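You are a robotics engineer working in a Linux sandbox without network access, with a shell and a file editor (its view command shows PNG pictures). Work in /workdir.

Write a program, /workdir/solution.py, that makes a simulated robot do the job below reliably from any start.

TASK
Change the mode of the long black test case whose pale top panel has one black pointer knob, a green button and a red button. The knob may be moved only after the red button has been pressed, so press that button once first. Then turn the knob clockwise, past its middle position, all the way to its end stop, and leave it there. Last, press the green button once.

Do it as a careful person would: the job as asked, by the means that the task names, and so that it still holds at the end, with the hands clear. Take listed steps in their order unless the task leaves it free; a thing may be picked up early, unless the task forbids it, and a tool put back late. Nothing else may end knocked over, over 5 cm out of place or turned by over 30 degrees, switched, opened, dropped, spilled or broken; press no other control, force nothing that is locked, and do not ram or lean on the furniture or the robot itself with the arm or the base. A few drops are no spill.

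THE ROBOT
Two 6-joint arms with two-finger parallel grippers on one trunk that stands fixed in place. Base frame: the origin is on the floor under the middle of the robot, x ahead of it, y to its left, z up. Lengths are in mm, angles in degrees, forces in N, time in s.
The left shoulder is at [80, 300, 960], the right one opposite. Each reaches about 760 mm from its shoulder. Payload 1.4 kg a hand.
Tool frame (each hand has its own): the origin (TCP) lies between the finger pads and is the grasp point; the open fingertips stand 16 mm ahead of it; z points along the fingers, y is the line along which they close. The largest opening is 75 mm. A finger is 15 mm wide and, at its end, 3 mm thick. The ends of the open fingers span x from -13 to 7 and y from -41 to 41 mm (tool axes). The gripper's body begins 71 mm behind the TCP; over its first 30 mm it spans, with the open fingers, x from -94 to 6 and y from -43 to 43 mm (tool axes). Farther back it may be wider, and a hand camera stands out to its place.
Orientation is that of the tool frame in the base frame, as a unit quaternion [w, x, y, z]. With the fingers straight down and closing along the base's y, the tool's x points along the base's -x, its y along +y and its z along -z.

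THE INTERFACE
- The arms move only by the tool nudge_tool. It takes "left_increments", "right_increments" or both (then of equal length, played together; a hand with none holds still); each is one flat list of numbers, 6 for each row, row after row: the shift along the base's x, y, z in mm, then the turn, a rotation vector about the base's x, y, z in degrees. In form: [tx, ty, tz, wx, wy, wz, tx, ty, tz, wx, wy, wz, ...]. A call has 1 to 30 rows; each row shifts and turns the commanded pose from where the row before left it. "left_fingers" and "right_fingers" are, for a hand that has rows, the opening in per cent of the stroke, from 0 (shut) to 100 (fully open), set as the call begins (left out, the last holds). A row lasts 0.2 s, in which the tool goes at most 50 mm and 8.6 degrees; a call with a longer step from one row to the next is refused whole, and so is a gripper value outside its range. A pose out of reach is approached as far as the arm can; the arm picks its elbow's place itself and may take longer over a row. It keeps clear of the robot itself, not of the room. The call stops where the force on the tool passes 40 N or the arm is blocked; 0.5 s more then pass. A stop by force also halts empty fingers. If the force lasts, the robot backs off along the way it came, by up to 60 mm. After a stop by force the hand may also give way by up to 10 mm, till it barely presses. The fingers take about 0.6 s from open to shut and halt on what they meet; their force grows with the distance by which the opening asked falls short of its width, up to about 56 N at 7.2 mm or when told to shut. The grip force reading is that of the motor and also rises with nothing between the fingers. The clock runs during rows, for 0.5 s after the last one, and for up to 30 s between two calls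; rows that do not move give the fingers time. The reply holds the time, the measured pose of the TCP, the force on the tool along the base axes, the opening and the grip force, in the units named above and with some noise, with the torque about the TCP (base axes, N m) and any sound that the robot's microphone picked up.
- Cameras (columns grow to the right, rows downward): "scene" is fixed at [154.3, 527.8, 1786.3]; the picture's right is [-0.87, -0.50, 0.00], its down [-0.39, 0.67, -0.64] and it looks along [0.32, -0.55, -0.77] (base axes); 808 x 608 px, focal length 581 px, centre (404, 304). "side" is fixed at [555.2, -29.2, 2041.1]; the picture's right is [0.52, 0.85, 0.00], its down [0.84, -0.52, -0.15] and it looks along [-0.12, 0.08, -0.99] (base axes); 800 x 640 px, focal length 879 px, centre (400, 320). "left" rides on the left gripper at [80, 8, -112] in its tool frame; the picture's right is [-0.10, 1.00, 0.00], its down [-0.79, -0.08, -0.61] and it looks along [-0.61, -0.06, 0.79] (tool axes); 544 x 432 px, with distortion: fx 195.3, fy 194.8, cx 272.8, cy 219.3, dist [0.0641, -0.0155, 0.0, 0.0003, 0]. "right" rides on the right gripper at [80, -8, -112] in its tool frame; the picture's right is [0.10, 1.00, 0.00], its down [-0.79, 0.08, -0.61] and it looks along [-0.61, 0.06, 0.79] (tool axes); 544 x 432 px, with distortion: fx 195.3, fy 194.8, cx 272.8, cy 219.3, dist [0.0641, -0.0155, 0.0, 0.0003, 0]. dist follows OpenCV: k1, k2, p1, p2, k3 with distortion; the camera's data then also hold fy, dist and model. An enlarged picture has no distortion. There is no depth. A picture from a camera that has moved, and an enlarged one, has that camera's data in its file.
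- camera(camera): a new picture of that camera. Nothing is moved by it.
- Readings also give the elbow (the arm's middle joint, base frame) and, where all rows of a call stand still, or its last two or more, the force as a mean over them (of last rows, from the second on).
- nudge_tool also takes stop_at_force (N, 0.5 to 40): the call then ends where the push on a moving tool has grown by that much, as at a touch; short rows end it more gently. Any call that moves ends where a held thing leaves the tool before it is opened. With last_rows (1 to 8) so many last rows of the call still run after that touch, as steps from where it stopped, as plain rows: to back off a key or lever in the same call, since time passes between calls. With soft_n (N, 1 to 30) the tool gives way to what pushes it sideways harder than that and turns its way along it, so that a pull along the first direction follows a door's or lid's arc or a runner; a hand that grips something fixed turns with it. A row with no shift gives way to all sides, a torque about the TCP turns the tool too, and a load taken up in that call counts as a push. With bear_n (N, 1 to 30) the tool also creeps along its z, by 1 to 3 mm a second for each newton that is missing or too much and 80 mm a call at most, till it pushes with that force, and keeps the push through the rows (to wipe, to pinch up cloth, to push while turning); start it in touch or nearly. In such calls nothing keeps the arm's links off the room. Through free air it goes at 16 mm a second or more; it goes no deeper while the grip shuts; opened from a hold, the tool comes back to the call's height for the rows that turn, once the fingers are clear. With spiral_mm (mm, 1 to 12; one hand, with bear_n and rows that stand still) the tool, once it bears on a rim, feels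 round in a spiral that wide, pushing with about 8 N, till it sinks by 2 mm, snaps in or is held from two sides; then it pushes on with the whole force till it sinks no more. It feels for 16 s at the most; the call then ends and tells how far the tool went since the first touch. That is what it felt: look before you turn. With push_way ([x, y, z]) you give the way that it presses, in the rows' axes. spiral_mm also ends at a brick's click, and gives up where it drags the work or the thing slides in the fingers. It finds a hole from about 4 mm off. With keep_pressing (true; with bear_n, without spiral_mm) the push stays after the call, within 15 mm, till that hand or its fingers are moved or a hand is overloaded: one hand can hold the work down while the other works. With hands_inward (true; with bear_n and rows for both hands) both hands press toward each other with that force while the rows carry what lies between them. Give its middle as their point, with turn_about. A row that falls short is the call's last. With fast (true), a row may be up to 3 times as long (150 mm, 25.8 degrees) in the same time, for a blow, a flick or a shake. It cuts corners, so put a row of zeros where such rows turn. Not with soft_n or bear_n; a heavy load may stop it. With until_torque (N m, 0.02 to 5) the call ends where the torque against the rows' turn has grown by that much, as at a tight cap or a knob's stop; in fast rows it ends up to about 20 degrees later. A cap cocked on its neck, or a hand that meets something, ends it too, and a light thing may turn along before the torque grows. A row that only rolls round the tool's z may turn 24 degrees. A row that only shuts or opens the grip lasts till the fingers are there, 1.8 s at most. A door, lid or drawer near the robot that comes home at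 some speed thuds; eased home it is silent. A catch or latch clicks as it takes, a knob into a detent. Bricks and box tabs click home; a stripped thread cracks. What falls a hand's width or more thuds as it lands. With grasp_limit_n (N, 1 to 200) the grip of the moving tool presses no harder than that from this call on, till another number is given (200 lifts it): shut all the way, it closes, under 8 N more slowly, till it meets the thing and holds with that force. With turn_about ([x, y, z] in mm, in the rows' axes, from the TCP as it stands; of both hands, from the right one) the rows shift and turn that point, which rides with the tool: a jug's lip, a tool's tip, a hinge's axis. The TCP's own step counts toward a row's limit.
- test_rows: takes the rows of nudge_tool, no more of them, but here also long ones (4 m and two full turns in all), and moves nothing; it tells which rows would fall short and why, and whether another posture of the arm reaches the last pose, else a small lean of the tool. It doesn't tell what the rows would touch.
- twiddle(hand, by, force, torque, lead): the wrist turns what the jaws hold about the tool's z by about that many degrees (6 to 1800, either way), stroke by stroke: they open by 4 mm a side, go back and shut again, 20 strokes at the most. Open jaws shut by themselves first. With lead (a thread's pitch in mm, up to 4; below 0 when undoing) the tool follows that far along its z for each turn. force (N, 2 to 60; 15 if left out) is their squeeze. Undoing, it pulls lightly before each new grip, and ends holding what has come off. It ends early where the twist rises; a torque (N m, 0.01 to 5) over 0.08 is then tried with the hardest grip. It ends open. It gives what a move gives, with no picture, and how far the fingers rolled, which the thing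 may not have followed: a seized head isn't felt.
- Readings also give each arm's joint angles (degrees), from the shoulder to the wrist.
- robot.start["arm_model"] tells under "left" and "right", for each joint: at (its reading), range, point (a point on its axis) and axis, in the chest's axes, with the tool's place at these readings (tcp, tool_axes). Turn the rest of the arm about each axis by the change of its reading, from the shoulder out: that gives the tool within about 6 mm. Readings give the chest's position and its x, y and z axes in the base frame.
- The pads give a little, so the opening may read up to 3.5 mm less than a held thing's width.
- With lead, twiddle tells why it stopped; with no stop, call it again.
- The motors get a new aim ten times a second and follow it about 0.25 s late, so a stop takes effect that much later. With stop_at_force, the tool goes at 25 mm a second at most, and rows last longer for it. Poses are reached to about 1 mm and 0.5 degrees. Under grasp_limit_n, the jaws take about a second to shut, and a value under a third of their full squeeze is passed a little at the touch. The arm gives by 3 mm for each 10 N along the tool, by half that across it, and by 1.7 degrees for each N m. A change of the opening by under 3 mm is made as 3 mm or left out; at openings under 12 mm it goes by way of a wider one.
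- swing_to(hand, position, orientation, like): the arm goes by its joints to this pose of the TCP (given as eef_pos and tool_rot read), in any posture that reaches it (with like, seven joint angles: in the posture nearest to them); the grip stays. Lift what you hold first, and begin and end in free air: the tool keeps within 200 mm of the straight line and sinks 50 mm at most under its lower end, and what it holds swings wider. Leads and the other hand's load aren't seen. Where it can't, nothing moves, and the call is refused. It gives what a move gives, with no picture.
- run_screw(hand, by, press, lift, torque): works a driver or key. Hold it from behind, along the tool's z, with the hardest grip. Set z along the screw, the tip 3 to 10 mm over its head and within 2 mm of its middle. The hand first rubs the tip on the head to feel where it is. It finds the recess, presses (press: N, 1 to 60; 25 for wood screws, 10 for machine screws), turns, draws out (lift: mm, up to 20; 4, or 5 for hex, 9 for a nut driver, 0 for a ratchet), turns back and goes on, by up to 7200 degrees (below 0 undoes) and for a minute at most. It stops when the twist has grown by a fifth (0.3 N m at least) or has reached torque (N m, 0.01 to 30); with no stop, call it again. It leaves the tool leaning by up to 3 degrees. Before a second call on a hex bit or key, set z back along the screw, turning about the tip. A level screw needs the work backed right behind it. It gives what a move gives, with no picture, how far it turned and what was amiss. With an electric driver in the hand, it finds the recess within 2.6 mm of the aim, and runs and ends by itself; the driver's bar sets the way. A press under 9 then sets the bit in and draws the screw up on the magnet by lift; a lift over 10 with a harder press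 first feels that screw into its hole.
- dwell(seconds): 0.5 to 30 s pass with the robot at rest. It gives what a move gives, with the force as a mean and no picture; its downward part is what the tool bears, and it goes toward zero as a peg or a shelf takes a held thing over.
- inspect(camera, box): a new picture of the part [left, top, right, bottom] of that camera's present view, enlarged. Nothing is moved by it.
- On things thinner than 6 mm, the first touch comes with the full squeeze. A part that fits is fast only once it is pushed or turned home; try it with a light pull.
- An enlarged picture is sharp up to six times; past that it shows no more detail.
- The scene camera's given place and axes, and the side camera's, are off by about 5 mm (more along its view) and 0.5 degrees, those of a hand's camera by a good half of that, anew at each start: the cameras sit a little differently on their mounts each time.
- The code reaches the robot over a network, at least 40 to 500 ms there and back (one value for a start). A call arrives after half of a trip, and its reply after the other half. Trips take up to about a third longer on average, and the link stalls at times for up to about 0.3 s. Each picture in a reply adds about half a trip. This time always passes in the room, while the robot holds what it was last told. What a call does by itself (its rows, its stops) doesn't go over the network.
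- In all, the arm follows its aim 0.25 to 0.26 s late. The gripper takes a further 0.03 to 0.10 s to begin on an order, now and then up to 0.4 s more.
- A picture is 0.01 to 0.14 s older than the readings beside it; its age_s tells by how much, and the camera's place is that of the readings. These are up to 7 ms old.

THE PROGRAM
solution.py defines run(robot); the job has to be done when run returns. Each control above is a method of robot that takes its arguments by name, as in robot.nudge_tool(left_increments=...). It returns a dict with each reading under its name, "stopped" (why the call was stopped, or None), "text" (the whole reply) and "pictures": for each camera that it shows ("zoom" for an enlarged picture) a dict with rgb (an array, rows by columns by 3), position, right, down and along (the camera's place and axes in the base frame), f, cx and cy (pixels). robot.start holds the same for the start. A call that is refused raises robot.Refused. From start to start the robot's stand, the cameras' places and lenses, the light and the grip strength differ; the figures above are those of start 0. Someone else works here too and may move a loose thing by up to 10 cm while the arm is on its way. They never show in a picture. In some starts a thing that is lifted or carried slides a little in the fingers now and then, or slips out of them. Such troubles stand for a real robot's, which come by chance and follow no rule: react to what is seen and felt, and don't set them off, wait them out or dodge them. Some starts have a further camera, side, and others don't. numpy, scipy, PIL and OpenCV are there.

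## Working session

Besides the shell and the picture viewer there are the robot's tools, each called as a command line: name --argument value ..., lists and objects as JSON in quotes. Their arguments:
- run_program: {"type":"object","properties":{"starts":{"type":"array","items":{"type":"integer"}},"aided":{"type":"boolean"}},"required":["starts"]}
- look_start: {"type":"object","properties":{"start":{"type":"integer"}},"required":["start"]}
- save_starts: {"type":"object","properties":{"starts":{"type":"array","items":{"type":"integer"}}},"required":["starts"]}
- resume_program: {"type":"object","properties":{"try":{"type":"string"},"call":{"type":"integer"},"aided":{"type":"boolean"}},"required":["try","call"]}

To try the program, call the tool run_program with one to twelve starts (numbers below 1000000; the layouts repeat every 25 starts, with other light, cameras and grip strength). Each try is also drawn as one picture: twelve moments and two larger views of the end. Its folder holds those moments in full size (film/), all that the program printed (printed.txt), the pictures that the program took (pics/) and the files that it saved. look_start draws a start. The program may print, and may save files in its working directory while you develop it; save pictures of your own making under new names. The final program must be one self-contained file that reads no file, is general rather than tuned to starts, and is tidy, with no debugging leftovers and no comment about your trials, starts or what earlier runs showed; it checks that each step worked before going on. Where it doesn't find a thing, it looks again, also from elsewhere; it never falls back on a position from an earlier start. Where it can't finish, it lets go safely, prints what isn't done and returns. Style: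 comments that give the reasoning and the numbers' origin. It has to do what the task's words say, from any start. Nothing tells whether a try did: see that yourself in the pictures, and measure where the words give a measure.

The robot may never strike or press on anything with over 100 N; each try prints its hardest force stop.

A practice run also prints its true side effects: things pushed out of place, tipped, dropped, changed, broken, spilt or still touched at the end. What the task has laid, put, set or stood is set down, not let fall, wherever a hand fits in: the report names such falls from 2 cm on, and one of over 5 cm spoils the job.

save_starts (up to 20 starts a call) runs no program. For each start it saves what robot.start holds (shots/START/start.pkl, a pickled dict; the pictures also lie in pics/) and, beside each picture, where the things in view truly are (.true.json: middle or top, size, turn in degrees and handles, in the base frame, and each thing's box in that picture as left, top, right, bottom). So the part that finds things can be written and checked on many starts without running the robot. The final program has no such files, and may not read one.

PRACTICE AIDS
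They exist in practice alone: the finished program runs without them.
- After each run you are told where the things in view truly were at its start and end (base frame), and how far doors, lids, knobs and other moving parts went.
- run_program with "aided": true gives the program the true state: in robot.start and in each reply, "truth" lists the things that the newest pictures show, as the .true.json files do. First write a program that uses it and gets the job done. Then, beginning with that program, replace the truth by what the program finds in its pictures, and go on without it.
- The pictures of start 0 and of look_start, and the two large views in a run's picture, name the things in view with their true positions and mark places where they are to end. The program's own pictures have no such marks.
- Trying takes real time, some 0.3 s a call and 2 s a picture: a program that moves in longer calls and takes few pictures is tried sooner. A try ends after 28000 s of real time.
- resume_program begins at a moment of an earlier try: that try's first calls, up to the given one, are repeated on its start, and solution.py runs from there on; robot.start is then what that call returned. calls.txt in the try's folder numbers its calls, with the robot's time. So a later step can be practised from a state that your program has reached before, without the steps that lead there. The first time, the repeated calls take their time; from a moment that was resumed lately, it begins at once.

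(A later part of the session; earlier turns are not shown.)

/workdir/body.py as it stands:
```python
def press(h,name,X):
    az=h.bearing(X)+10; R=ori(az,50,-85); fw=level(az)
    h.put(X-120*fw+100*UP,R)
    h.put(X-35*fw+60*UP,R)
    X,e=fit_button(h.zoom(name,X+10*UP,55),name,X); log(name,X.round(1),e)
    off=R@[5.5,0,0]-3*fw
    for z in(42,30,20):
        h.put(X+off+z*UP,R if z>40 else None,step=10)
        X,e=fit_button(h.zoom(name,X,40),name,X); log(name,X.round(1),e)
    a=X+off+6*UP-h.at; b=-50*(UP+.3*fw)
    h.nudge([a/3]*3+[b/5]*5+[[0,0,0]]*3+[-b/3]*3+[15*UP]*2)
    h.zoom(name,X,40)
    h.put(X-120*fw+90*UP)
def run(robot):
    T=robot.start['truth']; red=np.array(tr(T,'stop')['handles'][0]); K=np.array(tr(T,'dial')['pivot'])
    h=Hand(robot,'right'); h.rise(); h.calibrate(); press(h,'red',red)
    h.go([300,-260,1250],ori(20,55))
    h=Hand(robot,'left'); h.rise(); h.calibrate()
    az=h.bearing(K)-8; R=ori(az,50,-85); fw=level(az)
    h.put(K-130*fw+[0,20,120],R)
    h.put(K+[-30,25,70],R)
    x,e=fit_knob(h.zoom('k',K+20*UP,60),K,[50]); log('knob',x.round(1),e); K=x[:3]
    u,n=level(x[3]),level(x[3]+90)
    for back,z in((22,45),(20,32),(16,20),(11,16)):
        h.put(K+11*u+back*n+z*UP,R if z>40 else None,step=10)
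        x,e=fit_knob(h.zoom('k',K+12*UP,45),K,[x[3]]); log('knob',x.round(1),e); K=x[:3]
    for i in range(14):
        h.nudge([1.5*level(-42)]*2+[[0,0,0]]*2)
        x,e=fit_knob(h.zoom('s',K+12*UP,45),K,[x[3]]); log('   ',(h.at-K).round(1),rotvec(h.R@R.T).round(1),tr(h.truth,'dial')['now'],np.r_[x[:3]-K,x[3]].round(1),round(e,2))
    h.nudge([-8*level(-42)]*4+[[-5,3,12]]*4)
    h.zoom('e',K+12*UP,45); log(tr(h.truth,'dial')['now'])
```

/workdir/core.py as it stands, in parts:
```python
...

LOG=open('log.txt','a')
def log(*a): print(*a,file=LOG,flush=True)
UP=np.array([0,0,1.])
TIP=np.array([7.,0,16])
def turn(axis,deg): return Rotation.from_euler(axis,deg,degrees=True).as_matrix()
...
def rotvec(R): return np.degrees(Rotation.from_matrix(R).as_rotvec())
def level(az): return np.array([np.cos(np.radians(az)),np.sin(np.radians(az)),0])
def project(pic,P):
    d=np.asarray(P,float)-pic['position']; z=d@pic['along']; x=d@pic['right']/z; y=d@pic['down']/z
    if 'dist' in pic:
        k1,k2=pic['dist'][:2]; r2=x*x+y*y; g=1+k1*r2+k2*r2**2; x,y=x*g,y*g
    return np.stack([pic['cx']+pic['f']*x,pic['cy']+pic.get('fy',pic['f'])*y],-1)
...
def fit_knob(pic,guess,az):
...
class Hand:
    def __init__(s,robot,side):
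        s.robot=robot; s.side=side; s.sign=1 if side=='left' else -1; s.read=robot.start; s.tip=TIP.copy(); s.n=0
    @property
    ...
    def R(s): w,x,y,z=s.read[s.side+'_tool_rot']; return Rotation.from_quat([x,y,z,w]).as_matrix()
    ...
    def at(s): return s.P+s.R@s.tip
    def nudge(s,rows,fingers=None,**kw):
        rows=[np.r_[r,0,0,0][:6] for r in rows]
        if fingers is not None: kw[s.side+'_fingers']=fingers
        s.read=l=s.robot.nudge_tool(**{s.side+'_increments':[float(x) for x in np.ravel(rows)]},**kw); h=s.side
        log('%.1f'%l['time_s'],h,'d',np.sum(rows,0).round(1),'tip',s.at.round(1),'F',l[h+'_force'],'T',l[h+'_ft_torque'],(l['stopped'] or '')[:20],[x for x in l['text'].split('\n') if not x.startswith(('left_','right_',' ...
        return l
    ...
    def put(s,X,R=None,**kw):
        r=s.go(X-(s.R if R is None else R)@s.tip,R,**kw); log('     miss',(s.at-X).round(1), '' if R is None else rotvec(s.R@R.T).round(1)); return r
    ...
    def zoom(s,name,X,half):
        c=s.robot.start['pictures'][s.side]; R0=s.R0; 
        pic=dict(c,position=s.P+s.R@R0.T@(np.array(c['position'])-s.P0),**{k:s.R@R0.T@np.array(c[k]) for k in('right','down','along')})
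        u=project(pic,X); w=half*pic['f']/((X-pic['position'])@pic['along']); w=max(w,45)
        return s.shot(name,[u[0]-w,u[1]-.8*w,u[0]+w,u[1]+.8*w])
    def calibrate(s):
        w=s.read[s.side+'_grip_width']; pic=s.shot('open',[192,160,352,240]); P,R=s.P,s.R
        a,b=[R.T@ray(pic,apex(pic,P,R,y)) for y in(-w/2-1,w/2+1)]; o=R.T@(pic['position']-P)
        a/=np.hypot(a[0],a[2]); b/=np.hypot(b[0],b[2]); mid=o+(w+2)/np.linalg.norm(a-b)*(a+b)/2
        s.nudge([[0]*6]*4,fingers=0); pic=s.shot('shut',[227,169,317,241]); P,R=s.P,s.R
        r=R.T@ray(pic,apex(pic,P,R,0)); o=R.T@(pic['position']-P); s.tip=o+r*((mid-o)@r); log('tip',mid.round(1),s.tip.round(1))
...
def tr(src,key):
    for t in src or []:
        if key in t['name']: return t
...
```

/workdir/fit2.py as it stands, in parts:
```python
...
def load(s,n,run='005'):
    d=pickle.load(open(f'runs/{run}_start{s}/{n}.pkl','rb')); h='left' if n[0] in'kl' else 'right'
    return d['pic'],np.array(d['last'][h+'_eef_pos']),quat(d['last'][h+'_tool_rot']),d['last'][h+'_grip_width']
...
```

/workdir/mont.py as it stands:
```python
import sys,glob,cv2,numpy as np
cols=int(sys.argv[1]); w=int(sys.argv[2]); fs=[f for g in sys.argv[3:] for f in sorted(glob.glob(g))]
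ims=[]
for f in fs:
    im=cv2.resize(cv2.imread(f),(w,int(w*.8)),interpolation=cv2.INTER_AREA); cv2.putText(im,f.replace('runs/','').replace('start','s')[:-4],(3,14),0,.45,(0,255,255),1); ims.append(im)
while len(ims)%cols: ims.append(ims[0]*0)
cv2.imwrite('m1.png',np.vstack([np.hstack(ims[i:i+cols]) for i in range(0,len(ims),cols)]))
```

```bash
cd /workdir && cat > lg.sh <<'E'
# lg.sh run start from-line
tail -n +${3:-1} runs/$1_start$2/log.txt | sed -E 's/(right|left) d \[[^]]*\]//; s/ T \[[^]]*\]//; s/ +/ /g; s/\[\]//; s/(\.[0-9][0-9])[0-9]+/\1/g' | awk '/^[0-9]+\.[0-9] /{printf "\n"} {printf "%s ",$0}' | cut -c1-230; echo
E
for s in 0 1 2; do echo == $s; sh lg.sh 008 $s 9; done
```

```text
== 0
 miss [0.1 0. 2.1] [-0.2 -0.3 0.3] red [ 581.5 -70.3 1118.1] 0.10 
13.9 tip [ 584. -76. 1160.4] F [-8.3, -5.4, -7.3]   miss [2.3 0.7 0.7] [ 0.3 -0.3 0.1] red [ 579.8 -70.9 1117.3] 0.07 
15.0 tip [ 580.9 -76. 1137. ] F [8.2, 3.1, 6.0]   miss [ 0.9 1.2 -10. ]  red [ 578.6 -70.7 1117.7] 0.08 
15.9 tip [ 579.4 -77.1 1138. ] F [6.4, 1.9, 3.7]   miss [ 0.6 -0. 0.6]  red [ 578.5 -70.7 1117.6] 0.07 
19.8 tip [ 577.5 -78.3 1164.8] F [-7.8, -4.6, -8.0] ['heard: click'] 
21.3 tip [ 479.7 -131.5 1202.4] F [4.4, 1.8, 4.7]   miss [ 1.9 4.4 -5.2]  
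24.6 tip [ 305.6 -261.7 1236.7] F [1.1, -1.3, 1.8]  
25.6 tip [244.9 299.3 878.1] F [5.7, -0.2, 0.5]  
27.4 tip [ 250.3 299.2 1060.6] F [-2.2, -1.0, -4.5]  
29.1 tip [ 308.9 257.3 1256.6] F [0.7, 0.8, 3.2]  
31.2 tip [ 308.9 257.4 1256.6] F [-0.1, -0.4, -0.9]  tip [ 7.6 -5.1 11.3] [ 7.7 -5.1 11.3] 
34.3 tip [ 470.7 198. 1210.2] F [-3.8, -0.3, -2.4]   miss [-3.2 -0.5 0.2] [ 0.5 0.4 -0. ] 
36.1 tip [ 560.8 145.3 1164.5] F [3.6, 0.8, 3.7]   miss [0.8 0.3 4.5] [-0.5 -0.4 -0.1] knob [ 5.91e+02 1.13e+02 1.10e+03 4.69e+01 1.00e+00 -1.20e+00] 0.08 
37.4 tip [ 582.6 136.8 1151.1] F [-2.9, -0.2, -1.6]   miss [0.1 0.2 0.4] [-0.2 -0.6 -0.2] knob [ 5.89e+02 1.14e+02 1.10e+03 4.75e+01 7.00e-01 -1.40e+00] 0.06 
38.6 tip [ 586.5 135.7 1122.8] F [8.6, -0.4, 5.4]   miss [ 4. -0.4 -13.4]  knob [5.86e+02 1.14e+02 1.10e+03 4.59e+01 1.70e+00 3.00e-01] 0.12 
39.6 tip [ 581.8 134. 1131.5] F [6.0, 0.5, 3.4]   miss [-0.2 0.3 5.3]  knob [ 5.88e+02 1.14e+02 1.10e+03 4.67e+01 7.00e-01 -1.50e+00] 0.07 
40.7 tip [ 585.8 130.2 1128.4] F [2.7, 1.1, 4.1]   miss [-1.8 0.3 6.7]  knob [ 5.87e+02 1.14e+02 1.10e+03 4.68e+01 7.00e-01 -1.40e+00] 0.07 
42.3 tip [ 585.6 128.8 1128.1] F [-5.4, 1.8, -3.9]   [-2. 14.6 23.2] [-0. -0.1 -0.2] 0.0 [ 0.3 0.1 -0. 46.7] 0.09 
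43.9 tip [ 587.4 127.7 1128.8] F [-2.9, 0.9, -0.3]   [-0.3 13.5 23.8] [ 0.2 -0.1 -0. ] 0.0 [ 0.6 0. -0.3 46.8] 0.08 
45.4 tip [ 588.3 128.3 1126.2] F [-8.2, 2.2, -4.8]   [ 0.6 14.1 21.3] [0.5 0.4 0.1] 0.1 [ 0.5 -0.4 -0.7 46.8] 0.08 
46.9 tip [ 588.9 128.6 1124.6] F [-8.0, 3.9, -3.6]   [ 1.2 14.4 19.7] [0.6 1.1 0.3] 0.1 [ 0.7 -0.6 -0.5 46.6] 0.08 
48.5 tip [ 589.1 128.2 1124.5] F [-7.9, 3.5, -3.7]   [ 1.4 14.1 19.6] [1. 1.3 0.4] 0.2 [ 1.2 -0.9 -0.7 46.7] 0.08 
50.0 tip [ 589.3 128.1 1124.5] F [-9.4, 4.0, -4.1]   [ 1.7 14. 19.5] [1. 1.8 0.4] 0.6 [ 1.2 -1. -0.9 46.4] 0.08 
51.6 tip [ 590. 128.1 1123.6] F [-9.9, 4.5, -4.2]   [ 2.4 13.9 18.6] [1.3 2.3 0.6] 1.5 [ 1.4 -1.4 -1.1 45.6] 0.08 
53.2 tip [ 590.6 127.8 1123. ] F [-9.5, 4.4, -1.7]   [ 3. 13.6 18. ] [1.6 2.6 0.7] 2.2 [ 1.5 -1.4 -1. 45. ] 0.08 
54.7 tip [ 602.7 120.3 1127.8] F [-6.1, 2.4, -4.0]   [15.1 6.1 22.8] [1.3 0.6 1.3] 4.5 [ 1.3 -0.5 -1.3 42.3] 0.08 
56.3 tip [ 607.5 112.1 1128.2] F [-7.4, 1.3, -3.9]   [19.9 -2.1 23.2] [ 0.7 -0.2 0.6] 2.2 [ 1.7 0.6 -1.3 45.1] 0.07 
57.9 tip [ 610.5 109.8 1130.8] F [-6.6, 2.2, -4.6]   [22.9 -4.4 25.8] [ 0.4 -0.8 0.5] 2.2 [ 2.3 0.5 -1.2 45.4] 0.07 
59.4 tip [ 613. 108.1 1130.7] F [-6.1, 2.4, -4.2]   [25.4 -6.1 25.8] [ 0.3 -0.8 0.4] 2.2 [ 2.5 0.1 0.1 45.2] 0.07 
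61.0 tip [ 614.5 105.3 1131. ] F [-6.9, 1.6, -3.8]   [26.8 -8.9 26.1] [ 0.2 -0.8 0.2] 2.2 [ 3.3 0. 1.1 45.1] 0.08 
62.5 tip [ 616.8 102.2 1131.9] F [-5.4, 0.9, -4.1]   [ 29.2 -12. 26.9] [ 0. -0.8 0.1] 2.2 [ 4.4 -0.6 2.6 45.2] 0.07 
65.0 tip [ 573.6 132.9 1177.9] F [4.6, -1.2, 3.9]  -0.0 

== 1
 miss [-0.1 0.4 3.2] [-0.1 -0.4 0.6] red [ 533.8 -22.9 1113.5] 0.08 
14.3 tip [ 536.5 -28.7 1157. ] F [-5.1, -4.3, -6.0]   miss [1.7 0.5 1.9] [ 0. -0.6 0.2] red [ 530.8 -23. 1112.9] 0.06 
15.5 tip [ 534.1 -27.4 1132.5] F [5.8, 3.2, 4.0]   miss [ 2.4 1.9 -10.1]  red [ 530. -23.3 1113.9] 0.05 
16.5 tip [ 531. -29.6 1137.4] F [5.5, 2.1, 4.5]   miss [-0. 0. 3.9]  red [ 530.4 -23.9 1114.1] 0.05 
20.5 tip [ 528.3 -31.2 1156.1] F [-8.5, -6.4, -7.8] ['heard: click'] 
22.1 tip [ 441.6 -97.6 1202.8] F [2.4, 2.9, 2.9]   miss [ 3.3 3.2 -1.3]  
25.7 tip [ 304.9 -263.7 1233.8] F [-0.8, 1.1, -4.8]  
26.7 tip [ 245. 301.6 1027.6] F [1.7, -0.9, 2.6]  
27.9 tip [ 249.3 299.4 1062. ] F [2.3, 2.6, 3.8]  
29.7 tip [ 309.3 256.4 1253.2] F [-0.2, -2.6, 2.1]  
32.5 tip [ 309.7 255.9 1255.2] F [0.0, -1.3, -3.5]  tip [ 4.2 -1.2 15.9] [ 4.6 -1.1 16.2] 
35.6 tip [ 418.1 241.9 1213.2] F [2.4, 0.6, 4.4]   miss [-2.4 0.8 3.2] [ 0.6 -0.3 -0.4] 
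37.0 tip [ 510.4 196.5 1157.9] F [-6.9, -0.5, -6.2]   miss [ 0.4 1.5 -2.1] [-0.3 0.3 0.1] knob [ 5.48e+02 1.71e+02 1.10e+03 5.16e+01 -2.30e+00 3.00e-01] 0.07 
38.5 tip [ 537.5 193.3 1149.5] F [-8.2, 0.7, -6.3]   miss [-1. -0. 0.1] [-0.3 0.3 -0. ] knob [ 5.48e+02 1.69e+02 1.10e+03 5.18e+01 -2.50e+00 4.00e-01] 0.09 
39.7 tip [ 543.4 190. 1132.6] F [6.3, 0.7, 4.7]   miss [ 3.7 -0.7 -2.7]  knob [ 5.47e+02 1.70e+02 1.10e+03 5.16e+01 -2.50e+00 -3.00e-01] 0.07 
40.8 tip [ 542.1 188.5 1121.7] F [5.9, 0.8, 3.5]   miss [ 0.4 -0.2 -2.6]  knob [ 5.46e+02 1.70e+02 1.10e+03 5.14e+01 -2.50e+00 -2.00e-01] 0.09 
41.9 tip [ 542.3 185.8 1121.3] F [-0.4, 0.3, -1.4]   miss [-2.3 -0.5 0.7]  knob [ 5.46e+02 1.70e+02 1.10e+03 5.14e+01 -2.50e+00 -1.00e-01] 0.07 
43.5 tip [ 543.5 185. 1125. ] F [-3.9, 1.5, -3.1]   [-2.8 14.2 20.9] [-0.2 0.5 -0.3] 0.0 [ 0.2 -0.3 -0.5 51.4] 0.08 
45.2 tip [ 544.9 184. 1126.3] F [-5.6, 0.6, -4.1]   [-1.4 13.3 22.2] [-0.1 0.2 -0.1] 0.0 [ 0.6 -0.8 -0.7 51.5] 0.07 
46.9 tip [ 546.3 184.5 1125. ] F [-5.8, 2.2, -3.3]   [-0. 13.8 20.9] [0.3 0.7 0.1] 0.1 [ 0.7 -1.1 -0.5 51.4] 0.07 
48.6 tip [ 546.6 184.4 1124.6] F [-6.1, 3.1, -3.2]   [ 0.3 13.6 20.5] [0.6 1. 0.3] 0.2 [ 1.2 -1.4 -1. 51.4] 0.06 
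50.2 tip [ 546.9 184.3 1123.8] F [-6.1, 2.3, -3.1]   [ 0.6 13.6 19.7] [0.7 1.3 0.5] 1.4 [ 1.1 -1.5 -1.1 50.2] 0.07 
51.9 tip [ 547.8 184.3 1122.1] F [-8.1, 3.6, -3.1]   [ 1.5 13.5 18. ] [1.1 1.7 0.7] 2.7 [ 1.1 -1.7 -1.1 49.1] 0.06 
53.5 tip [ 548.1 184.3 1121.5] F [-7.1, 3.2, -2.5]   [ 1.8 13.6 17.3] [1.4 2.2 0.8] 2.9 [ 1.3 -1.9 -1. 48.9] 0.07 
55.2 tip [ 559. 178. 1125.3] F [-1.8, 1.7, -1.2]   [12.7 7.2 21.2] [1.1 0.5 0.9] 7.0 [ 0.4 -2.2 -1.2 44.4] 0.08 
56.9 tip [ 560.9 175.1 1126.1] F [-4.4, 2.1, -2.4]   [14.6 4.3 22. ] [0.9 0.2 1. ] 6.9 [ 0.2 -2.4 -1.4 44.6] 0.08 
58.5 tip [ 564.2 169.7 1126.5] F [-5.1, -0.2, -2.5]   [17.9 -1. 22.3] [0.5 0.1 0.5] 6.9 [ 0.1 -2.1 -1.4 44.7] 0.08 
60.2 tip [ 565.8 166.9 1126.6] F [-3.7, -0.3, -3.5]   [19.5 -3.9 22.5] [0.4 0.1 0.4] 6.9 [-0.2 -2. -1.8 44.8] 0.08 
61.8 tip [ 569. 165.2 1127.9] F [-3.9, -0.3, -3.8]   [22.7 -5.6 23.7] [ 0.4 -0.2 0.3] 6.9 [-0. -2.5 -2. 44.7] 0.08 
63.5 tip [ 571.1 161.3 1127.7] F [-5.7, 0.8, -2.6]   [24.8 -9.5 23.6] [ 0.2 -0.3 0.1] 6.9 [-0.3 -2.5 -2.1 44.8] 0.08 
65.1 tip [ 573.1 159.8 1128.1] F [-5.4, 1.2, -3.4]   [ 26.8 -10.9 24. ] [ 0. -0.4 -0.1] 6.9 [-0.4 -2.8 -2.3 45. ] 0.08 
67.8 tip [ 532.7 190.2 1170.7] F [-2.9, -0.4, -3.0]  -0.0 

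== 2
 miss [-0.3 -0. 1.5] [-0.4 -0.4 0.5] red [ 533.5 -74.9 1105.5] 0.06 
17.9 tip [ 534.9 -81.1 1147.8] F [-5.5, -3.6, -4.6]   miss [1. 0.2 0.6] [-0.3 -0.2 0.2] red [ 533.1 -76.7 1105.2] 0.05 
19.9 tip [ 537.9 -79.6 1126.8] F [5.6, 2.7, 4.2]   miss [ 4.4 3.5 -8.1]  red [ 532.7 -76.2 1105.6] 0.07 
21.8 tip [ 531.5 -82.5 1128.7] F [-2.8, -3.5, -3.3]   miss [-1.7 0. 3.5]  red [ 532.8 -76.9 1105.9] 0.06 
26.7 tip [ 530.6 -84.7 1149.6] F [-4.4, -2.5, -3.0] ['heard: click'] 
29.1 tip [ 438.9 -142. 1192.8] F [2.3, 1.9, 2.1]   miss [ 4.4 3.8 -3.1]  
32.9 tip [ 303.7 -263.5 1234. ] F [0.9, 2.5, -2.9]  
34.2 tip [ 244.9 299.3 1026.6] F [2.1, 0.4, 3.1]  
35.8 tip [ 248.4 300.5 1062.6] F [1.5, 0.4, 3.0]  
37.9 tip [ 311.9 255.4 1254.3] F [-1.0, -2.1, -6.7]  
40.8 tip [ 312.2 254.8 1255.1] F [0.2, 0.2, -0.3]  tip [10.8 0.1 13.4] [10.7 0.1 13.4] 
44.8 tip [ 422.9 204. 1212.2] F [-0.6, -0.9, 1.5]   miss [-3. 1.9 2.2] [ 0.9 -0.1 0.1] 
46.6 tip [ 510.3 147.9 1157.2] F [-4.6, 1.3, -3.1]   miss [ 0.3 2.9 -2.8] [-0.7 0.1 -0.1] knob [ 5.42e+02 1.16e+02 1.09e+03 5.10e+01 -1.00e-01 3.90e+00] 0.07 
49.0 tip [ 530.2 137.4 1135.3] F [-4.2, 0.8, -3.4]   miss [-2.2 -1.1 -0.9] [-0. 0.5 -0.2] knob [ 5.42e+02 1.15e+02 1.09e+03 5.11e+01 -2.00e-01 3.50e+00] 0.07 
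51.2 tip [ 535.4 136.5 1128.9] F [1.3, 0.5, 2.4]   miss [2. 0.2 4.8]  knob [ 5.41e+02 1.15e+02 1.09e+03 5.09e+01 -3.00e-01 3.60e+00] 0.09 
53.3 tip [ 538.2 132.1 1104.4] F [0.5, -0.1, 1.2]   miss [ 2.4 -1.5 -7.6]  knob [ 537.2 116.2 1094.7 47.7 1.7 7.9] 0.11 
55.2 tip [ 537. 132.2 1107.3] F [-2.1, 0.9, -2.5]   miss [ 1.4 0.5 -3.4]  knob [ 537.8 116.1 1094.3 48.2 1.5 7.4] 0.11 
57.7 tip [ 538.2 130.1 1111.1] F [-0.9, 1.0, -2.7]   [ 0.4 14. 16.8] [ 0.1 0.1 -0.3] 0.0 [ 2.5 -0.7 -1.2 50.4] 0.1 
60.3 tip [ 538.8 128.9 1116.7] F [-4.4, 0.5, -3.3]   [ 1. 12.8 22.4] [-0. -0.4 -0.4] 0.0 [ 3.3 -1. -1.8 51. ] 0.1 
62.8 tip [ 540.8 126.4 1118.3] F [-5.8, 0.6, -3.3]   [ 3.1 10.3 24. ] [-0. -0.7 -0.3] 0.0 [ 3.3 -1.3 -1.9 50.9] 0.09 
65.3 tip [ 542.8 124.7 1118.4] F [-4.3, 1.5, -3.3]   [ 5. 8.6 24.1] [-0.1 -0.6 -0.3] 0.1 [ 3.3 -1.4 -2.1 50.9] 0.1 
67.8 tip [ 544. 123.3 1118.3] F [-4.0, 1.5, -3.9]   [ 6.2 7.2 24. ] [-0.1 -0.6 -0.3] 0.1 [ 3.6 -1.7 -2.1 51.3] 0.09 
70.3 tip [ 547. 120.4 1118.3] F [-4.8, 1.1, -3.4]   [ 9.2 4.3 24. ] [-0.1 -0.8 -0.3] 0.2 [ 3.5 -1.7 -2.1 51.3] 0.09 
72.8 tip [ 548.9 118.3 1118.5] F [-5.2, 0.6, -3.1]   [11.2 2.2 24.2] [-0. -0.7 -0.3] 0.2 [ 3.5 -1.9 -2.4 51.5] 0.11 
75.3 tip [ 551.8 116.3 1118.5] F [-5.2, 1.2, -2.9]   [14. 0.2 24.2] [-0.1 -0.8 -0.3] 0.2 [ 3.2 -2.1 -2.1 51.1] 0.1 
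77.9 tip [ 553. 115.1 1117.5] F [-6.2, 1.1, -3.6]   [15.2 -1. 23.2] [ 0.1 -0.6 -0.4] 0.2 [ 3.4 -2. -2. 51.2] 0.08 
80.4 tip [ 555. 113. 1118.6] F [-5.0, 1.3, -2.6]   [17.3 -3.1 24.3] [-0. -0.7 -0.3] 0.2 [ 3.3 -2. -2.3 51.4] 0.07 
82.9 tip [ 557.6 111. 1118.8] F [-5.0, 0.6, -2.8]   [19.9 -5.1 24.5] [-0. -0.7 -0.3] 0.2 [ 3.5 -2.3 -2.2 51.7] 0.06 
85.4 tip [ 559.9 109.2 1118.8] F [-5.6, 1.9, -3.2]   [22.2 -6.9 24.5] [-0. -0.7 -0.3] 0.2 [ 3.4 -2.4 -2.3 51.6] 0.08 
87.9 tip [ 562.5 107.1 1119. ] F [-5.4, 0.8, -3.8]   [24.8 -9. 24.7] [-0. -0.7 -0.3] 0.2 [ 3.3 -2.4 -2.3 51.9] 0.07 
90.4 tip [ 564.4 105.5 1118.8] F [-4.8, 0.9, -3.6]   [ 26.7 -10.6 24.5] [-0. -0.7 -0.3] 0.2 [ 3.4 -2.8 -2.4 52. ] 0.09 
93.7 tip [ 526.2 135.5 1157. ] F [1.8, -1.7, 0.2]  -0.0 
```

```bash
cd /workdir && python mont.py 4 400 'runs/008_start[02]/l0[4-7]_*.png' 'runs/008_start0/l1[2-9]_*.png'
```

```text
(no output)
```

View /workdir/m1.png

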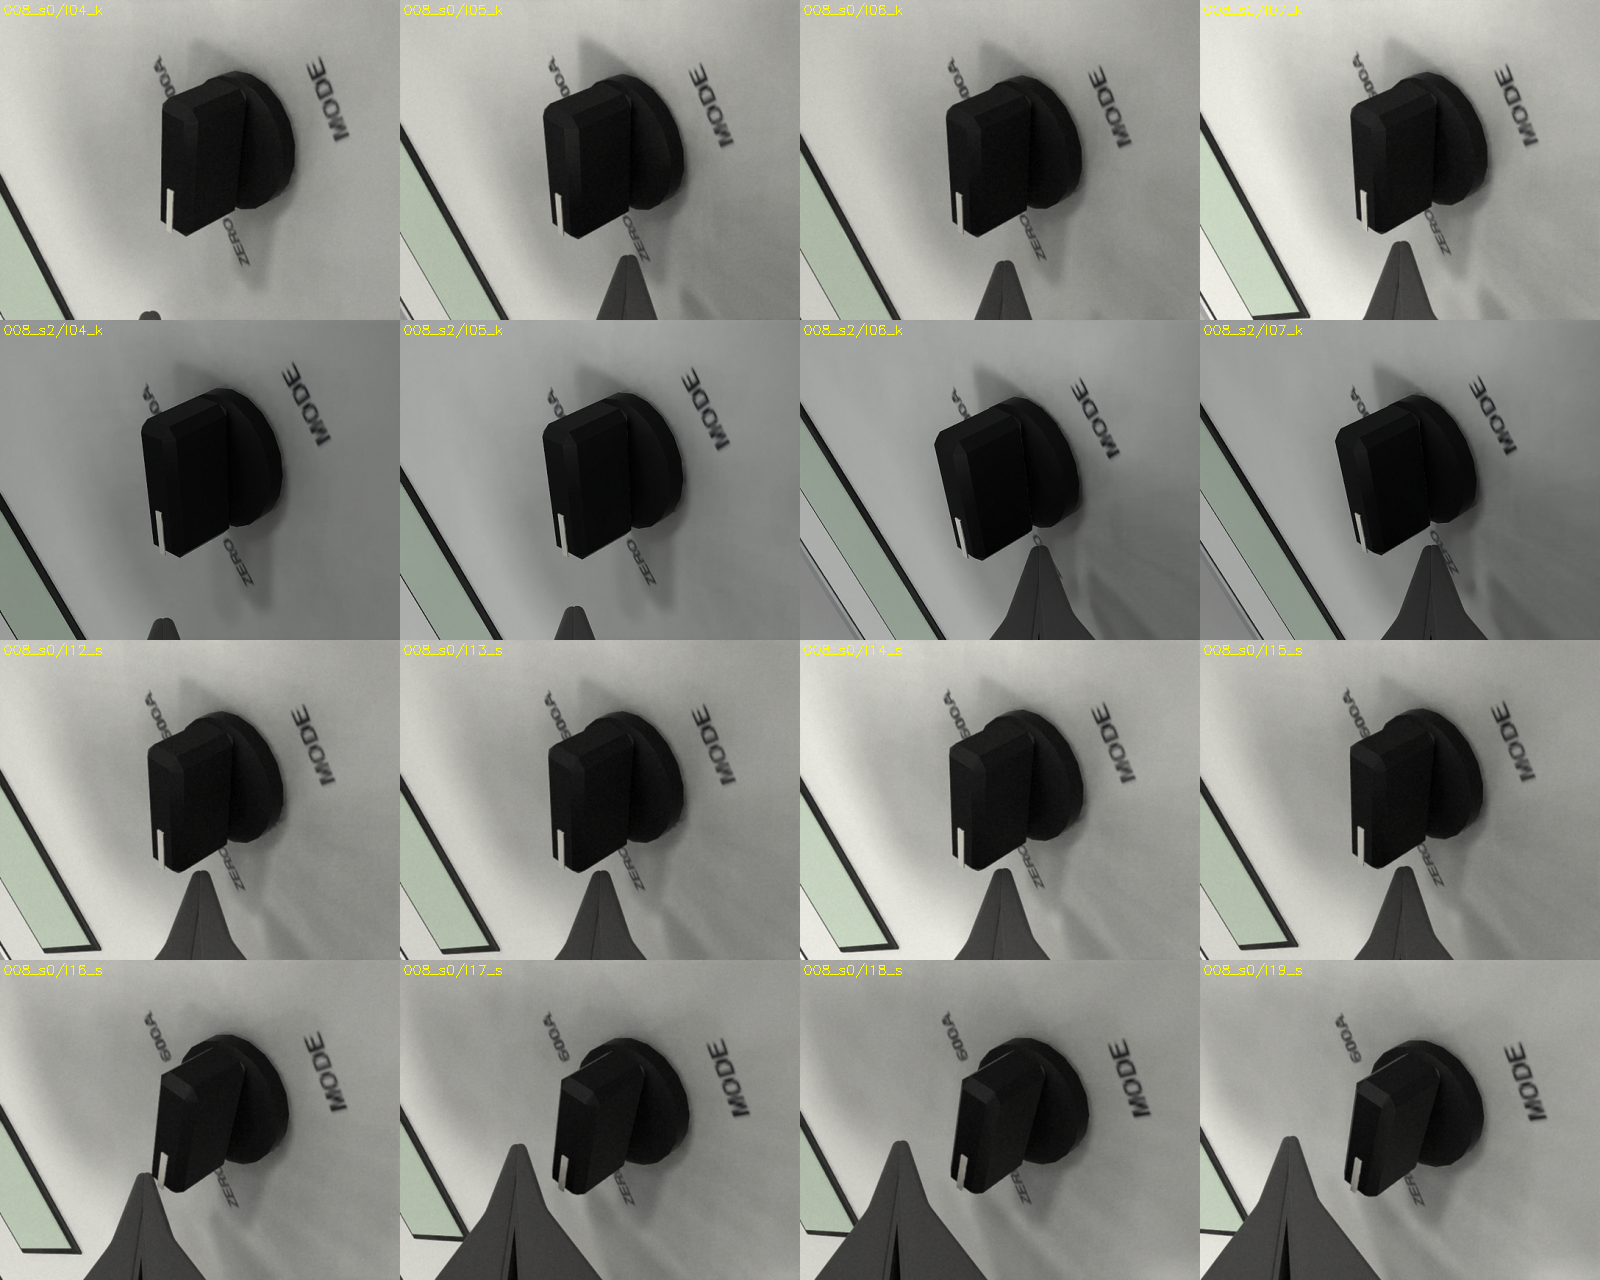

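```bash
cd /workdir && cat > ov.py <<'E'
import os; os.chdir('/tmp'); exec(open('/workdir/core.py').read()); os.chdir('/workdir')
import sys,glob
ims=[]
for f in sys.argv[1:]:
    d=pickle.load(open(glob.glob(f+'*.pkl')[0],'rb')); pic=d['pic']; at=d['P']+d['R']@d['tip']
    x,e=fit_knob(pic,at+[0,-14,-18],[50]); print(f,(at-x[:3]).round(1),x[3:].round(1),e, tr(d['truth'],'dial')['now'])
    S=2.6; ce=project(pic,at); o=np.maximum((ce-[150,190]).astype(int),0)
    im=(255*(pic['rgb'][o[1]:o[1]+290,o[0]:o[0]+290,::-1]/255.)**.5).astype(np.uint8)
    im=cv2.copyMakeBorder(im,0,290-im.shape[0],0,290-im.shape[1],0)
    im=cv2.resize(im,None,fx=S,fy=S,interpolation=cv2.INTER_CUBIC)
    T=Rotation.from_rotvec(np.radians([x[4],x[5],0])).as_matrix()@turn('z',x[3])
    def edges(c,col):
        u=(project(pic,c)-o)*S
        for i in range(8):
            for b in(1,2,4):
                if not i&b: cv2.line(im,tuple(u[i].astype(int)),tuple(u[i|b].astype(int)),col,1)
    edges(np.array([(a*15.2,b*5.4,z) for a in(-1,1) for b in(-1,1) for z in(5,23.4)])@T.T+x[:3],(0,0,255))
    edges((np.array([(a,b*(1.8 if z>0 else 7),z) for a in(-4,7) for b in(-1,1) for z in(16,-13)])+d['tip']-TIP)@d['R'].T+d['P'],(0,255,0))
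    ims.append(im)
while len(ims)%2: ims.append(ims[0]*0)
cv2.imwrite('m1.png',np.vstack([np.hstack(ims[i:i+2]) for i in range(0,len(ims),2)]))
E
python ov.py runs/008_start0/l10 runs/008_start0/l15 runs/008_start1/l11 runs/008_start1/l14
```

```text
runs/008_start0/l10 [ 0.1 14.4 22. ] [46.8  0.7 -1.5] 0.07470327392748614 0.1
runs/008_start0/l15 [ 1.5 15.  19. ] [45.   0.4 -1.4] 0.0790874753451669 2.2
runs/008_start1/l11 [-1.  15.  21.5] [51.4 -2.5 -0.2] 0.06187267654280934 0.2
runs/008_start1/l14 [ 0.5 15.5 18.4] [48.9 -2.7 -0.4] 0.0739116003147784 2.9
```

View /workdir/m1.png

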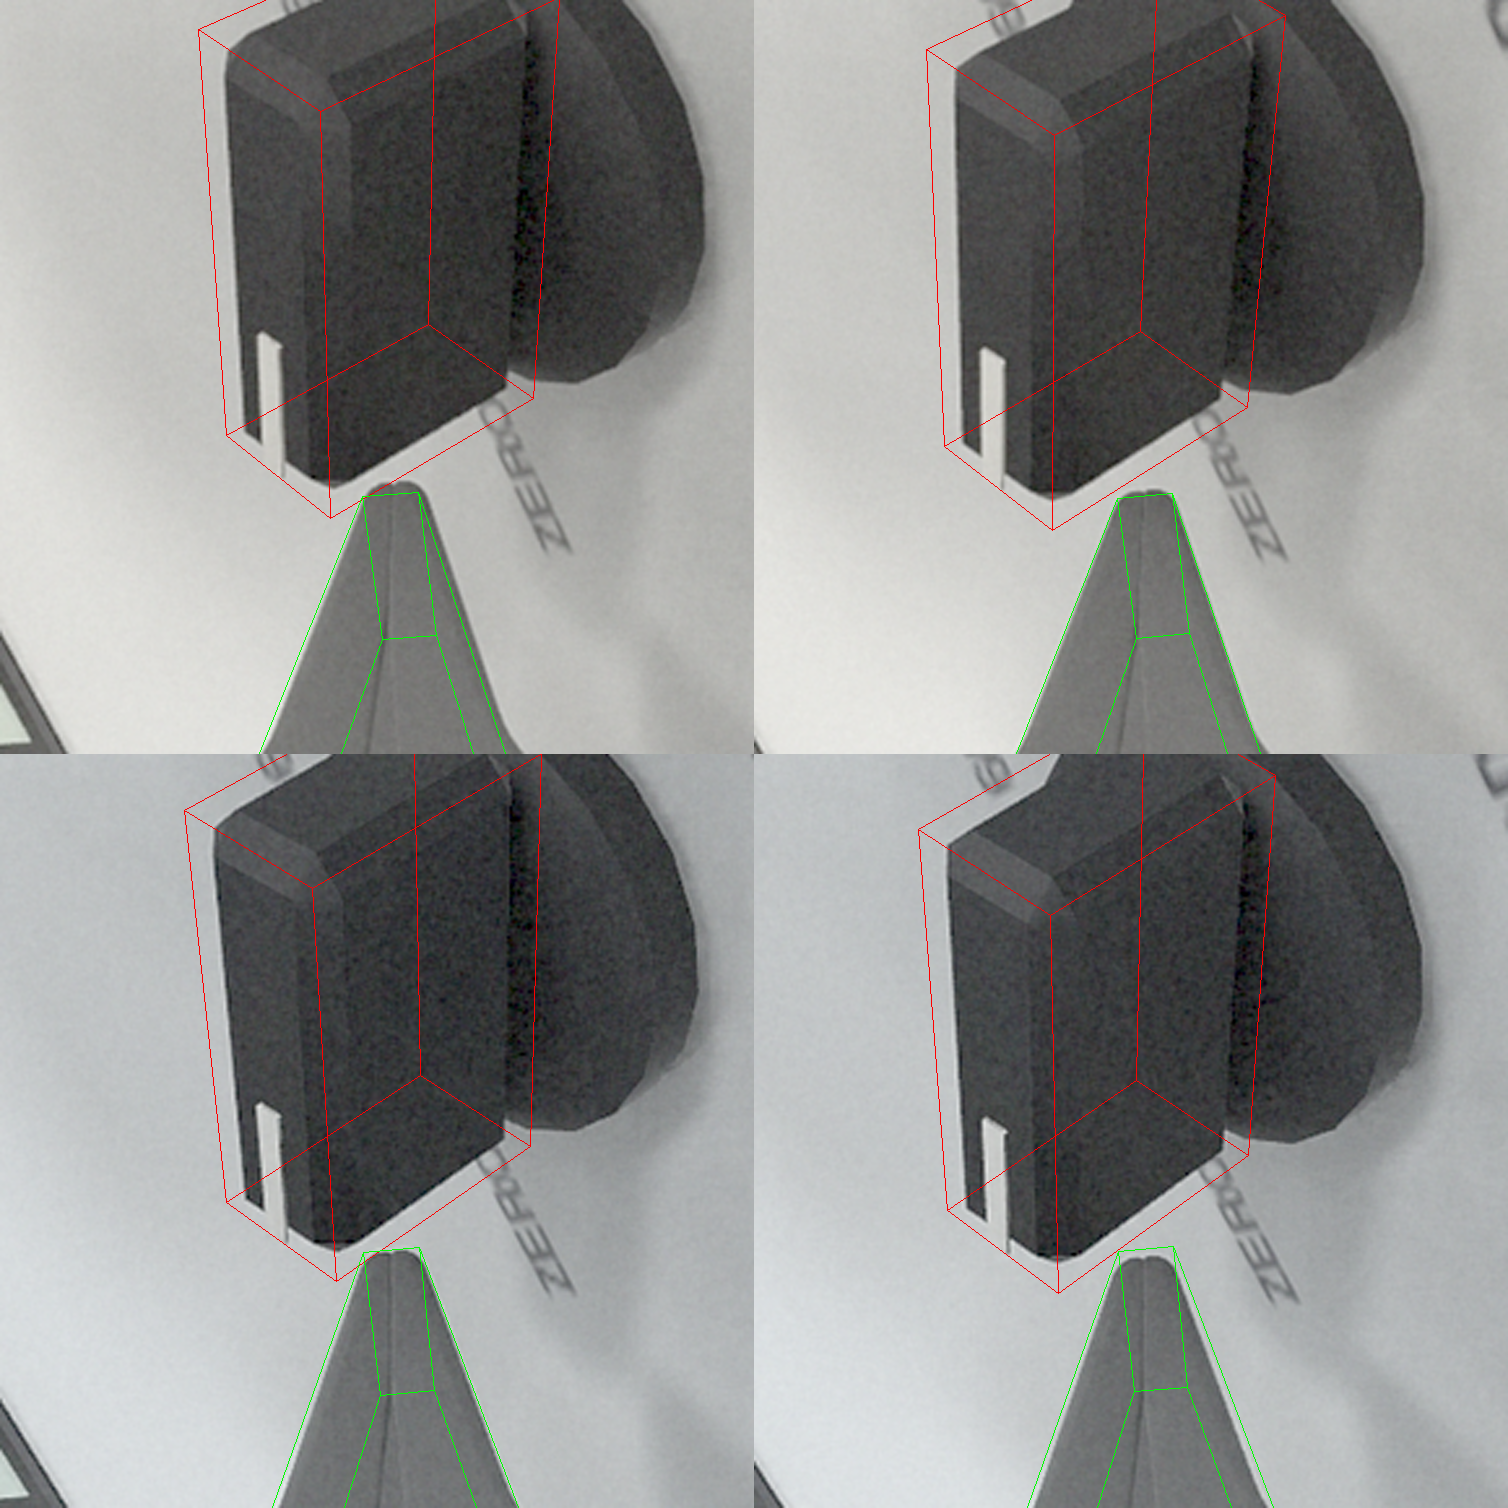

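```bash
cd /workdir && python - <<'E'
s=open('core.py').read()
s=s.replace("mid=o+(w+2)/","mid=o+(w+5)/")
s=s.replace("s.tip=TIP.copy(); s.n=0","s.tip=TIP.copy(); s.n=0; s.cmd=s.P")
s=s.replace("        log('%.1f'%l['time_s'],h,'d',np.sum(rows,0).round(1),'tip',s.at.round(1),","        s.cmd=s.cmd+np.sum(rows,0)[:3]\n        log('%.1f'%l['time_s'],h,'d',np.sum(rows,0).round(1),'lag',(s.P-s.cmd).round(1),")
s=s.replace("LOG=open","np.set_printoptions(suppress=True,linewidth=200)\nLOG=open")
open('core.py','w').write(s)
s=open('body.py').read()
s=s[:s.index("    u,n=level")].replace("off=R@[5.5,0,0]-3*fw","off=R@[5.5,0,0]-1*fw").replace("X+off+6*UP","X+off+2*UP").replace("in(42,30,20)","in(40,27,17)")
s+='''    way=level(az+8)*np.cos(.35)-UP*np.sin(.35)
    for back in(75,55,38,22,8):
        h.put(K+10*level(x[3])+6.5*level(x[3]+90)+13*UP-back*way,R if back>70 else None,step=10)
        if back<60: x,e=fit_knob(h.zoom('k',K+12*UP,45),K,[x[3]]); log('knob',x.round(1),e); K=x[:3]
    for i in range(12):
        h.nudge([3*level(-42)]*2+[[0,0,0]]*2)
        x,e=fit_knob(h.zoom('s',K+12*UP,45),K,[50-tr(h.truth,'dial')['now']]); log('   ',(h.at-K).round(1),rotvec(h.R@R.T).round(1),tr(h.truth,'dial')['now'],np.r_[x[:3]-K,x[3]].round(1),round(e,2))
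        if tr(h.truth,'dial')['now']>55: break
    h.nudge([[-8,8,3]]*4+[[-5,3,12]]*4)
    h.zoom('e',K+12*UP,45); log(tr(h.truth,'dial')['now'])
'''
open('body.py','w').write(s)
E
cat core.py body.py > solution.py
```

```text
(no output)
```

run_program --starts '[0,1,2]' --aided true

```text
start 0: the program ran to its end; ended at 61 s after 63 calls; force stops 0; side effects: none; picture: runs/009_start0/film.png
truly, at the start (base frame, mm): loop injection set stop button middle [580.0, -80.0, 1097.0], slid to -0.0 (shut 0.0, open 3.0); loop injection set mode dial middle [590.0, 120.0, 1101.0], turned to 0.0 degrees (shut 0.0, open 100.0); loop injection set start button middle [580.0, -20.0, 1097.0], slid to -0.0 (shut 0.0, open 3.0); data card stand middle [400.0, -350.0, 944.0], turned -90.0 degrees; mica test capacitor middle [430.0, -650.0, 901.0], turned -90.0 degrees; mica test capacitor middle [500.0, -650.0, 901.0], turned -90.0 degrees; far console wide bay left door middle [369.0, 279.0, 470.0], turned to 0.0 degrees (shut 0.0, open 105.0)
truly, at the end (base frame, mm): loop injection set stop button middle [580.0, -80.0, 1097.0], slid to -0.0 (shut 0.0, open 3.0); loop injection set mode dial middle [590.0, 120.0, 1101.0], turned to 51.5 degrees (shut 0.0, open 100.0); loop injection set start button middle [580.0, -20.0, 1097.0], slid to -0.0 (shut 0.0, open 3.0); loop injection set middle [670.0, -80.0, 1007.0], turned -90.0 degrees; data card stand middle [400.0, -350.0, 944.0], turned -90.0 degrees
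truly, parts that move: loop injection set stop button slides from 0 (shut) to 3 (open) mm: -0 at the start, -0 to -0 on the way, -0 at the end; loop injection set mode dial turns from 0 (shut) to 100 (open) degrees: 0 at the start, 0 to 54.9 on the way, 51.5 at the end; loop injection set start button slides from 0 (shut) to 3 (open) mm: -0 at the start, -0 to -0 on the way, -0 at the end; far console wide bay left door turns from 0 (shut) to 105 (open) degrees: 0 at the start, 0 to 0 on the way, 0 at the end; loop injection set power switch turns from 0 (shut) to 50 (open) degrees: -0 at the start, -0 to -0 on the way, -0 at the end

start 1: the program ran to its end; ended at 66 s after 63 calls; force stops 0; side effects: none; picture: runs/009_start1/film.png
truly, at the start (base frame, mm): loop injection set stop button middle [530.0, -30.0, 1097.0], slid to -0.0 (shut 0.0, open 3.0); loop injection set mode dial middle [540.0, 170.0, 1101.0], turned to 0.0 degrees (shut 0.0, open 100.0); loop injection set start button middle [530.0, 30.0, 1097.0], slid to -0.0 (shut 0.0, open 3.0); data card stand middle [350.0, -300.0, 944.0], turned -90.0 degrees; mica test capacitor middle [380.0, -600.0, 901.0], turned -90.0 degrees; mica test capacitor middle [450.0, -600.0, 901.0], turned -90.0 degrees; flight case lid middle [600.0, -550.0, 1110.0], turned -180.0 degrees
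truly, at the end (base frame, mm): loop injection set stop button middle [530.0, -30.0, 1097.0], slid to -0.0 (shut 0.0, open 3.0); loop injection set mode dial middle [540.0, 170.0, 1101.0], turned to 52.2 degrees (shut 0.0, open 100.0); loop injection set start button middle [530.0, 30.0, 1097.0], slid to -0.0 (shut 0.0, open 3.0); data card stand middle [350.0, -300.0, 944.0], turned -90.0 degrees; loop injection set middle [620.0, -30.0, 1007.0], turned -90.0 degrees; flight case lid middle [600.0, -550.0, 1110.0], turned -180.0 degrees; loop injection set power switch middle [715.0, -310.0, 1104.0], turned to -0.0 degrees (shut 0.0, open 50.0)
truly, parts that move: loop injection set stop button slides from 0 (shut) to 3 (open) mm: -0 at the start, -0 to -0 on the way, -0 at the end; loop injection set mode dial turns from 0 (shut) to 100 (open) degrees: 0 at the start, 0 to 53.5 on the way, 52.2 at the end; loop injection set start button slides from 0 (shut) to 3 (open) mm: -0 at the start, -0 to -0 on the way, -0 at the end; loop injection set power switch turns from 0 (shut) to 50 (open) degrees: -0 at the start, -0 to -0 on the way, -0 at the end

start 2: the program ran to its end; ended at 76 s after 51 calls; force stops 0; side effects: none; picture: runs/009_start2/film.png
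truly, at the start (base frame, mm): loop injection set stop button middle [530.0, -80.0, 1097.0], slid to -0.0 (shut 0.0, open 3.0); loop injection set mode dial middle [540.0, 120.0, 1101.0], turned to 0.0 degrees (shut 0.0, open 100.0); loop injection set start button middle [530.0, -20.0, 1097.0], slid to -0.0 (shut 0.0, open 3.0); data card stand middle [350.0, -350.0, 944.0], turned -90.0 degrees; mica test capacitor middle [380.0, -650.0, 901.0], turned -90.0 degrees; flight case lid middle [600.0, -600.0, 1110.0], turned -180.0 degrees
truly, at the end (base frame, mm): loop injection set stop button middle [530.0, -80.0, 1097.0], slid to -0.0 (shut 0.0, open 3.0); loop injection set mode dial middle [540.0, 120.0, 1101.0], turned to 52.2 degrees (shut 0.0, open 100.0); loop injection set start button middle [530.0, -20.0, 1097.0], slid to -0.0 (shut 0.0, open 3.0); data card stand middle [350.0, -350.0, 944.0], turned -90.0 degrees; loop injection set middle [620.0, -80.0, 1007.0], turned -90.0 degrees
truly, parts that move: loop injection set stop button slides from 0 (shut) to 3 (open) mm: -0 at the start, -0 to -0 on the way, -0 at the end; loop injection set mode dial turns from 0 (shut) to 100 (open) degrees: 0 at the start, 0 to 55.3 on the way, 52.2 at the end; loop injection set start button slides from 0 (shut) to 3 (open) mm: -0 at the start, -0 to -0 on the way, -0 at the end
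```

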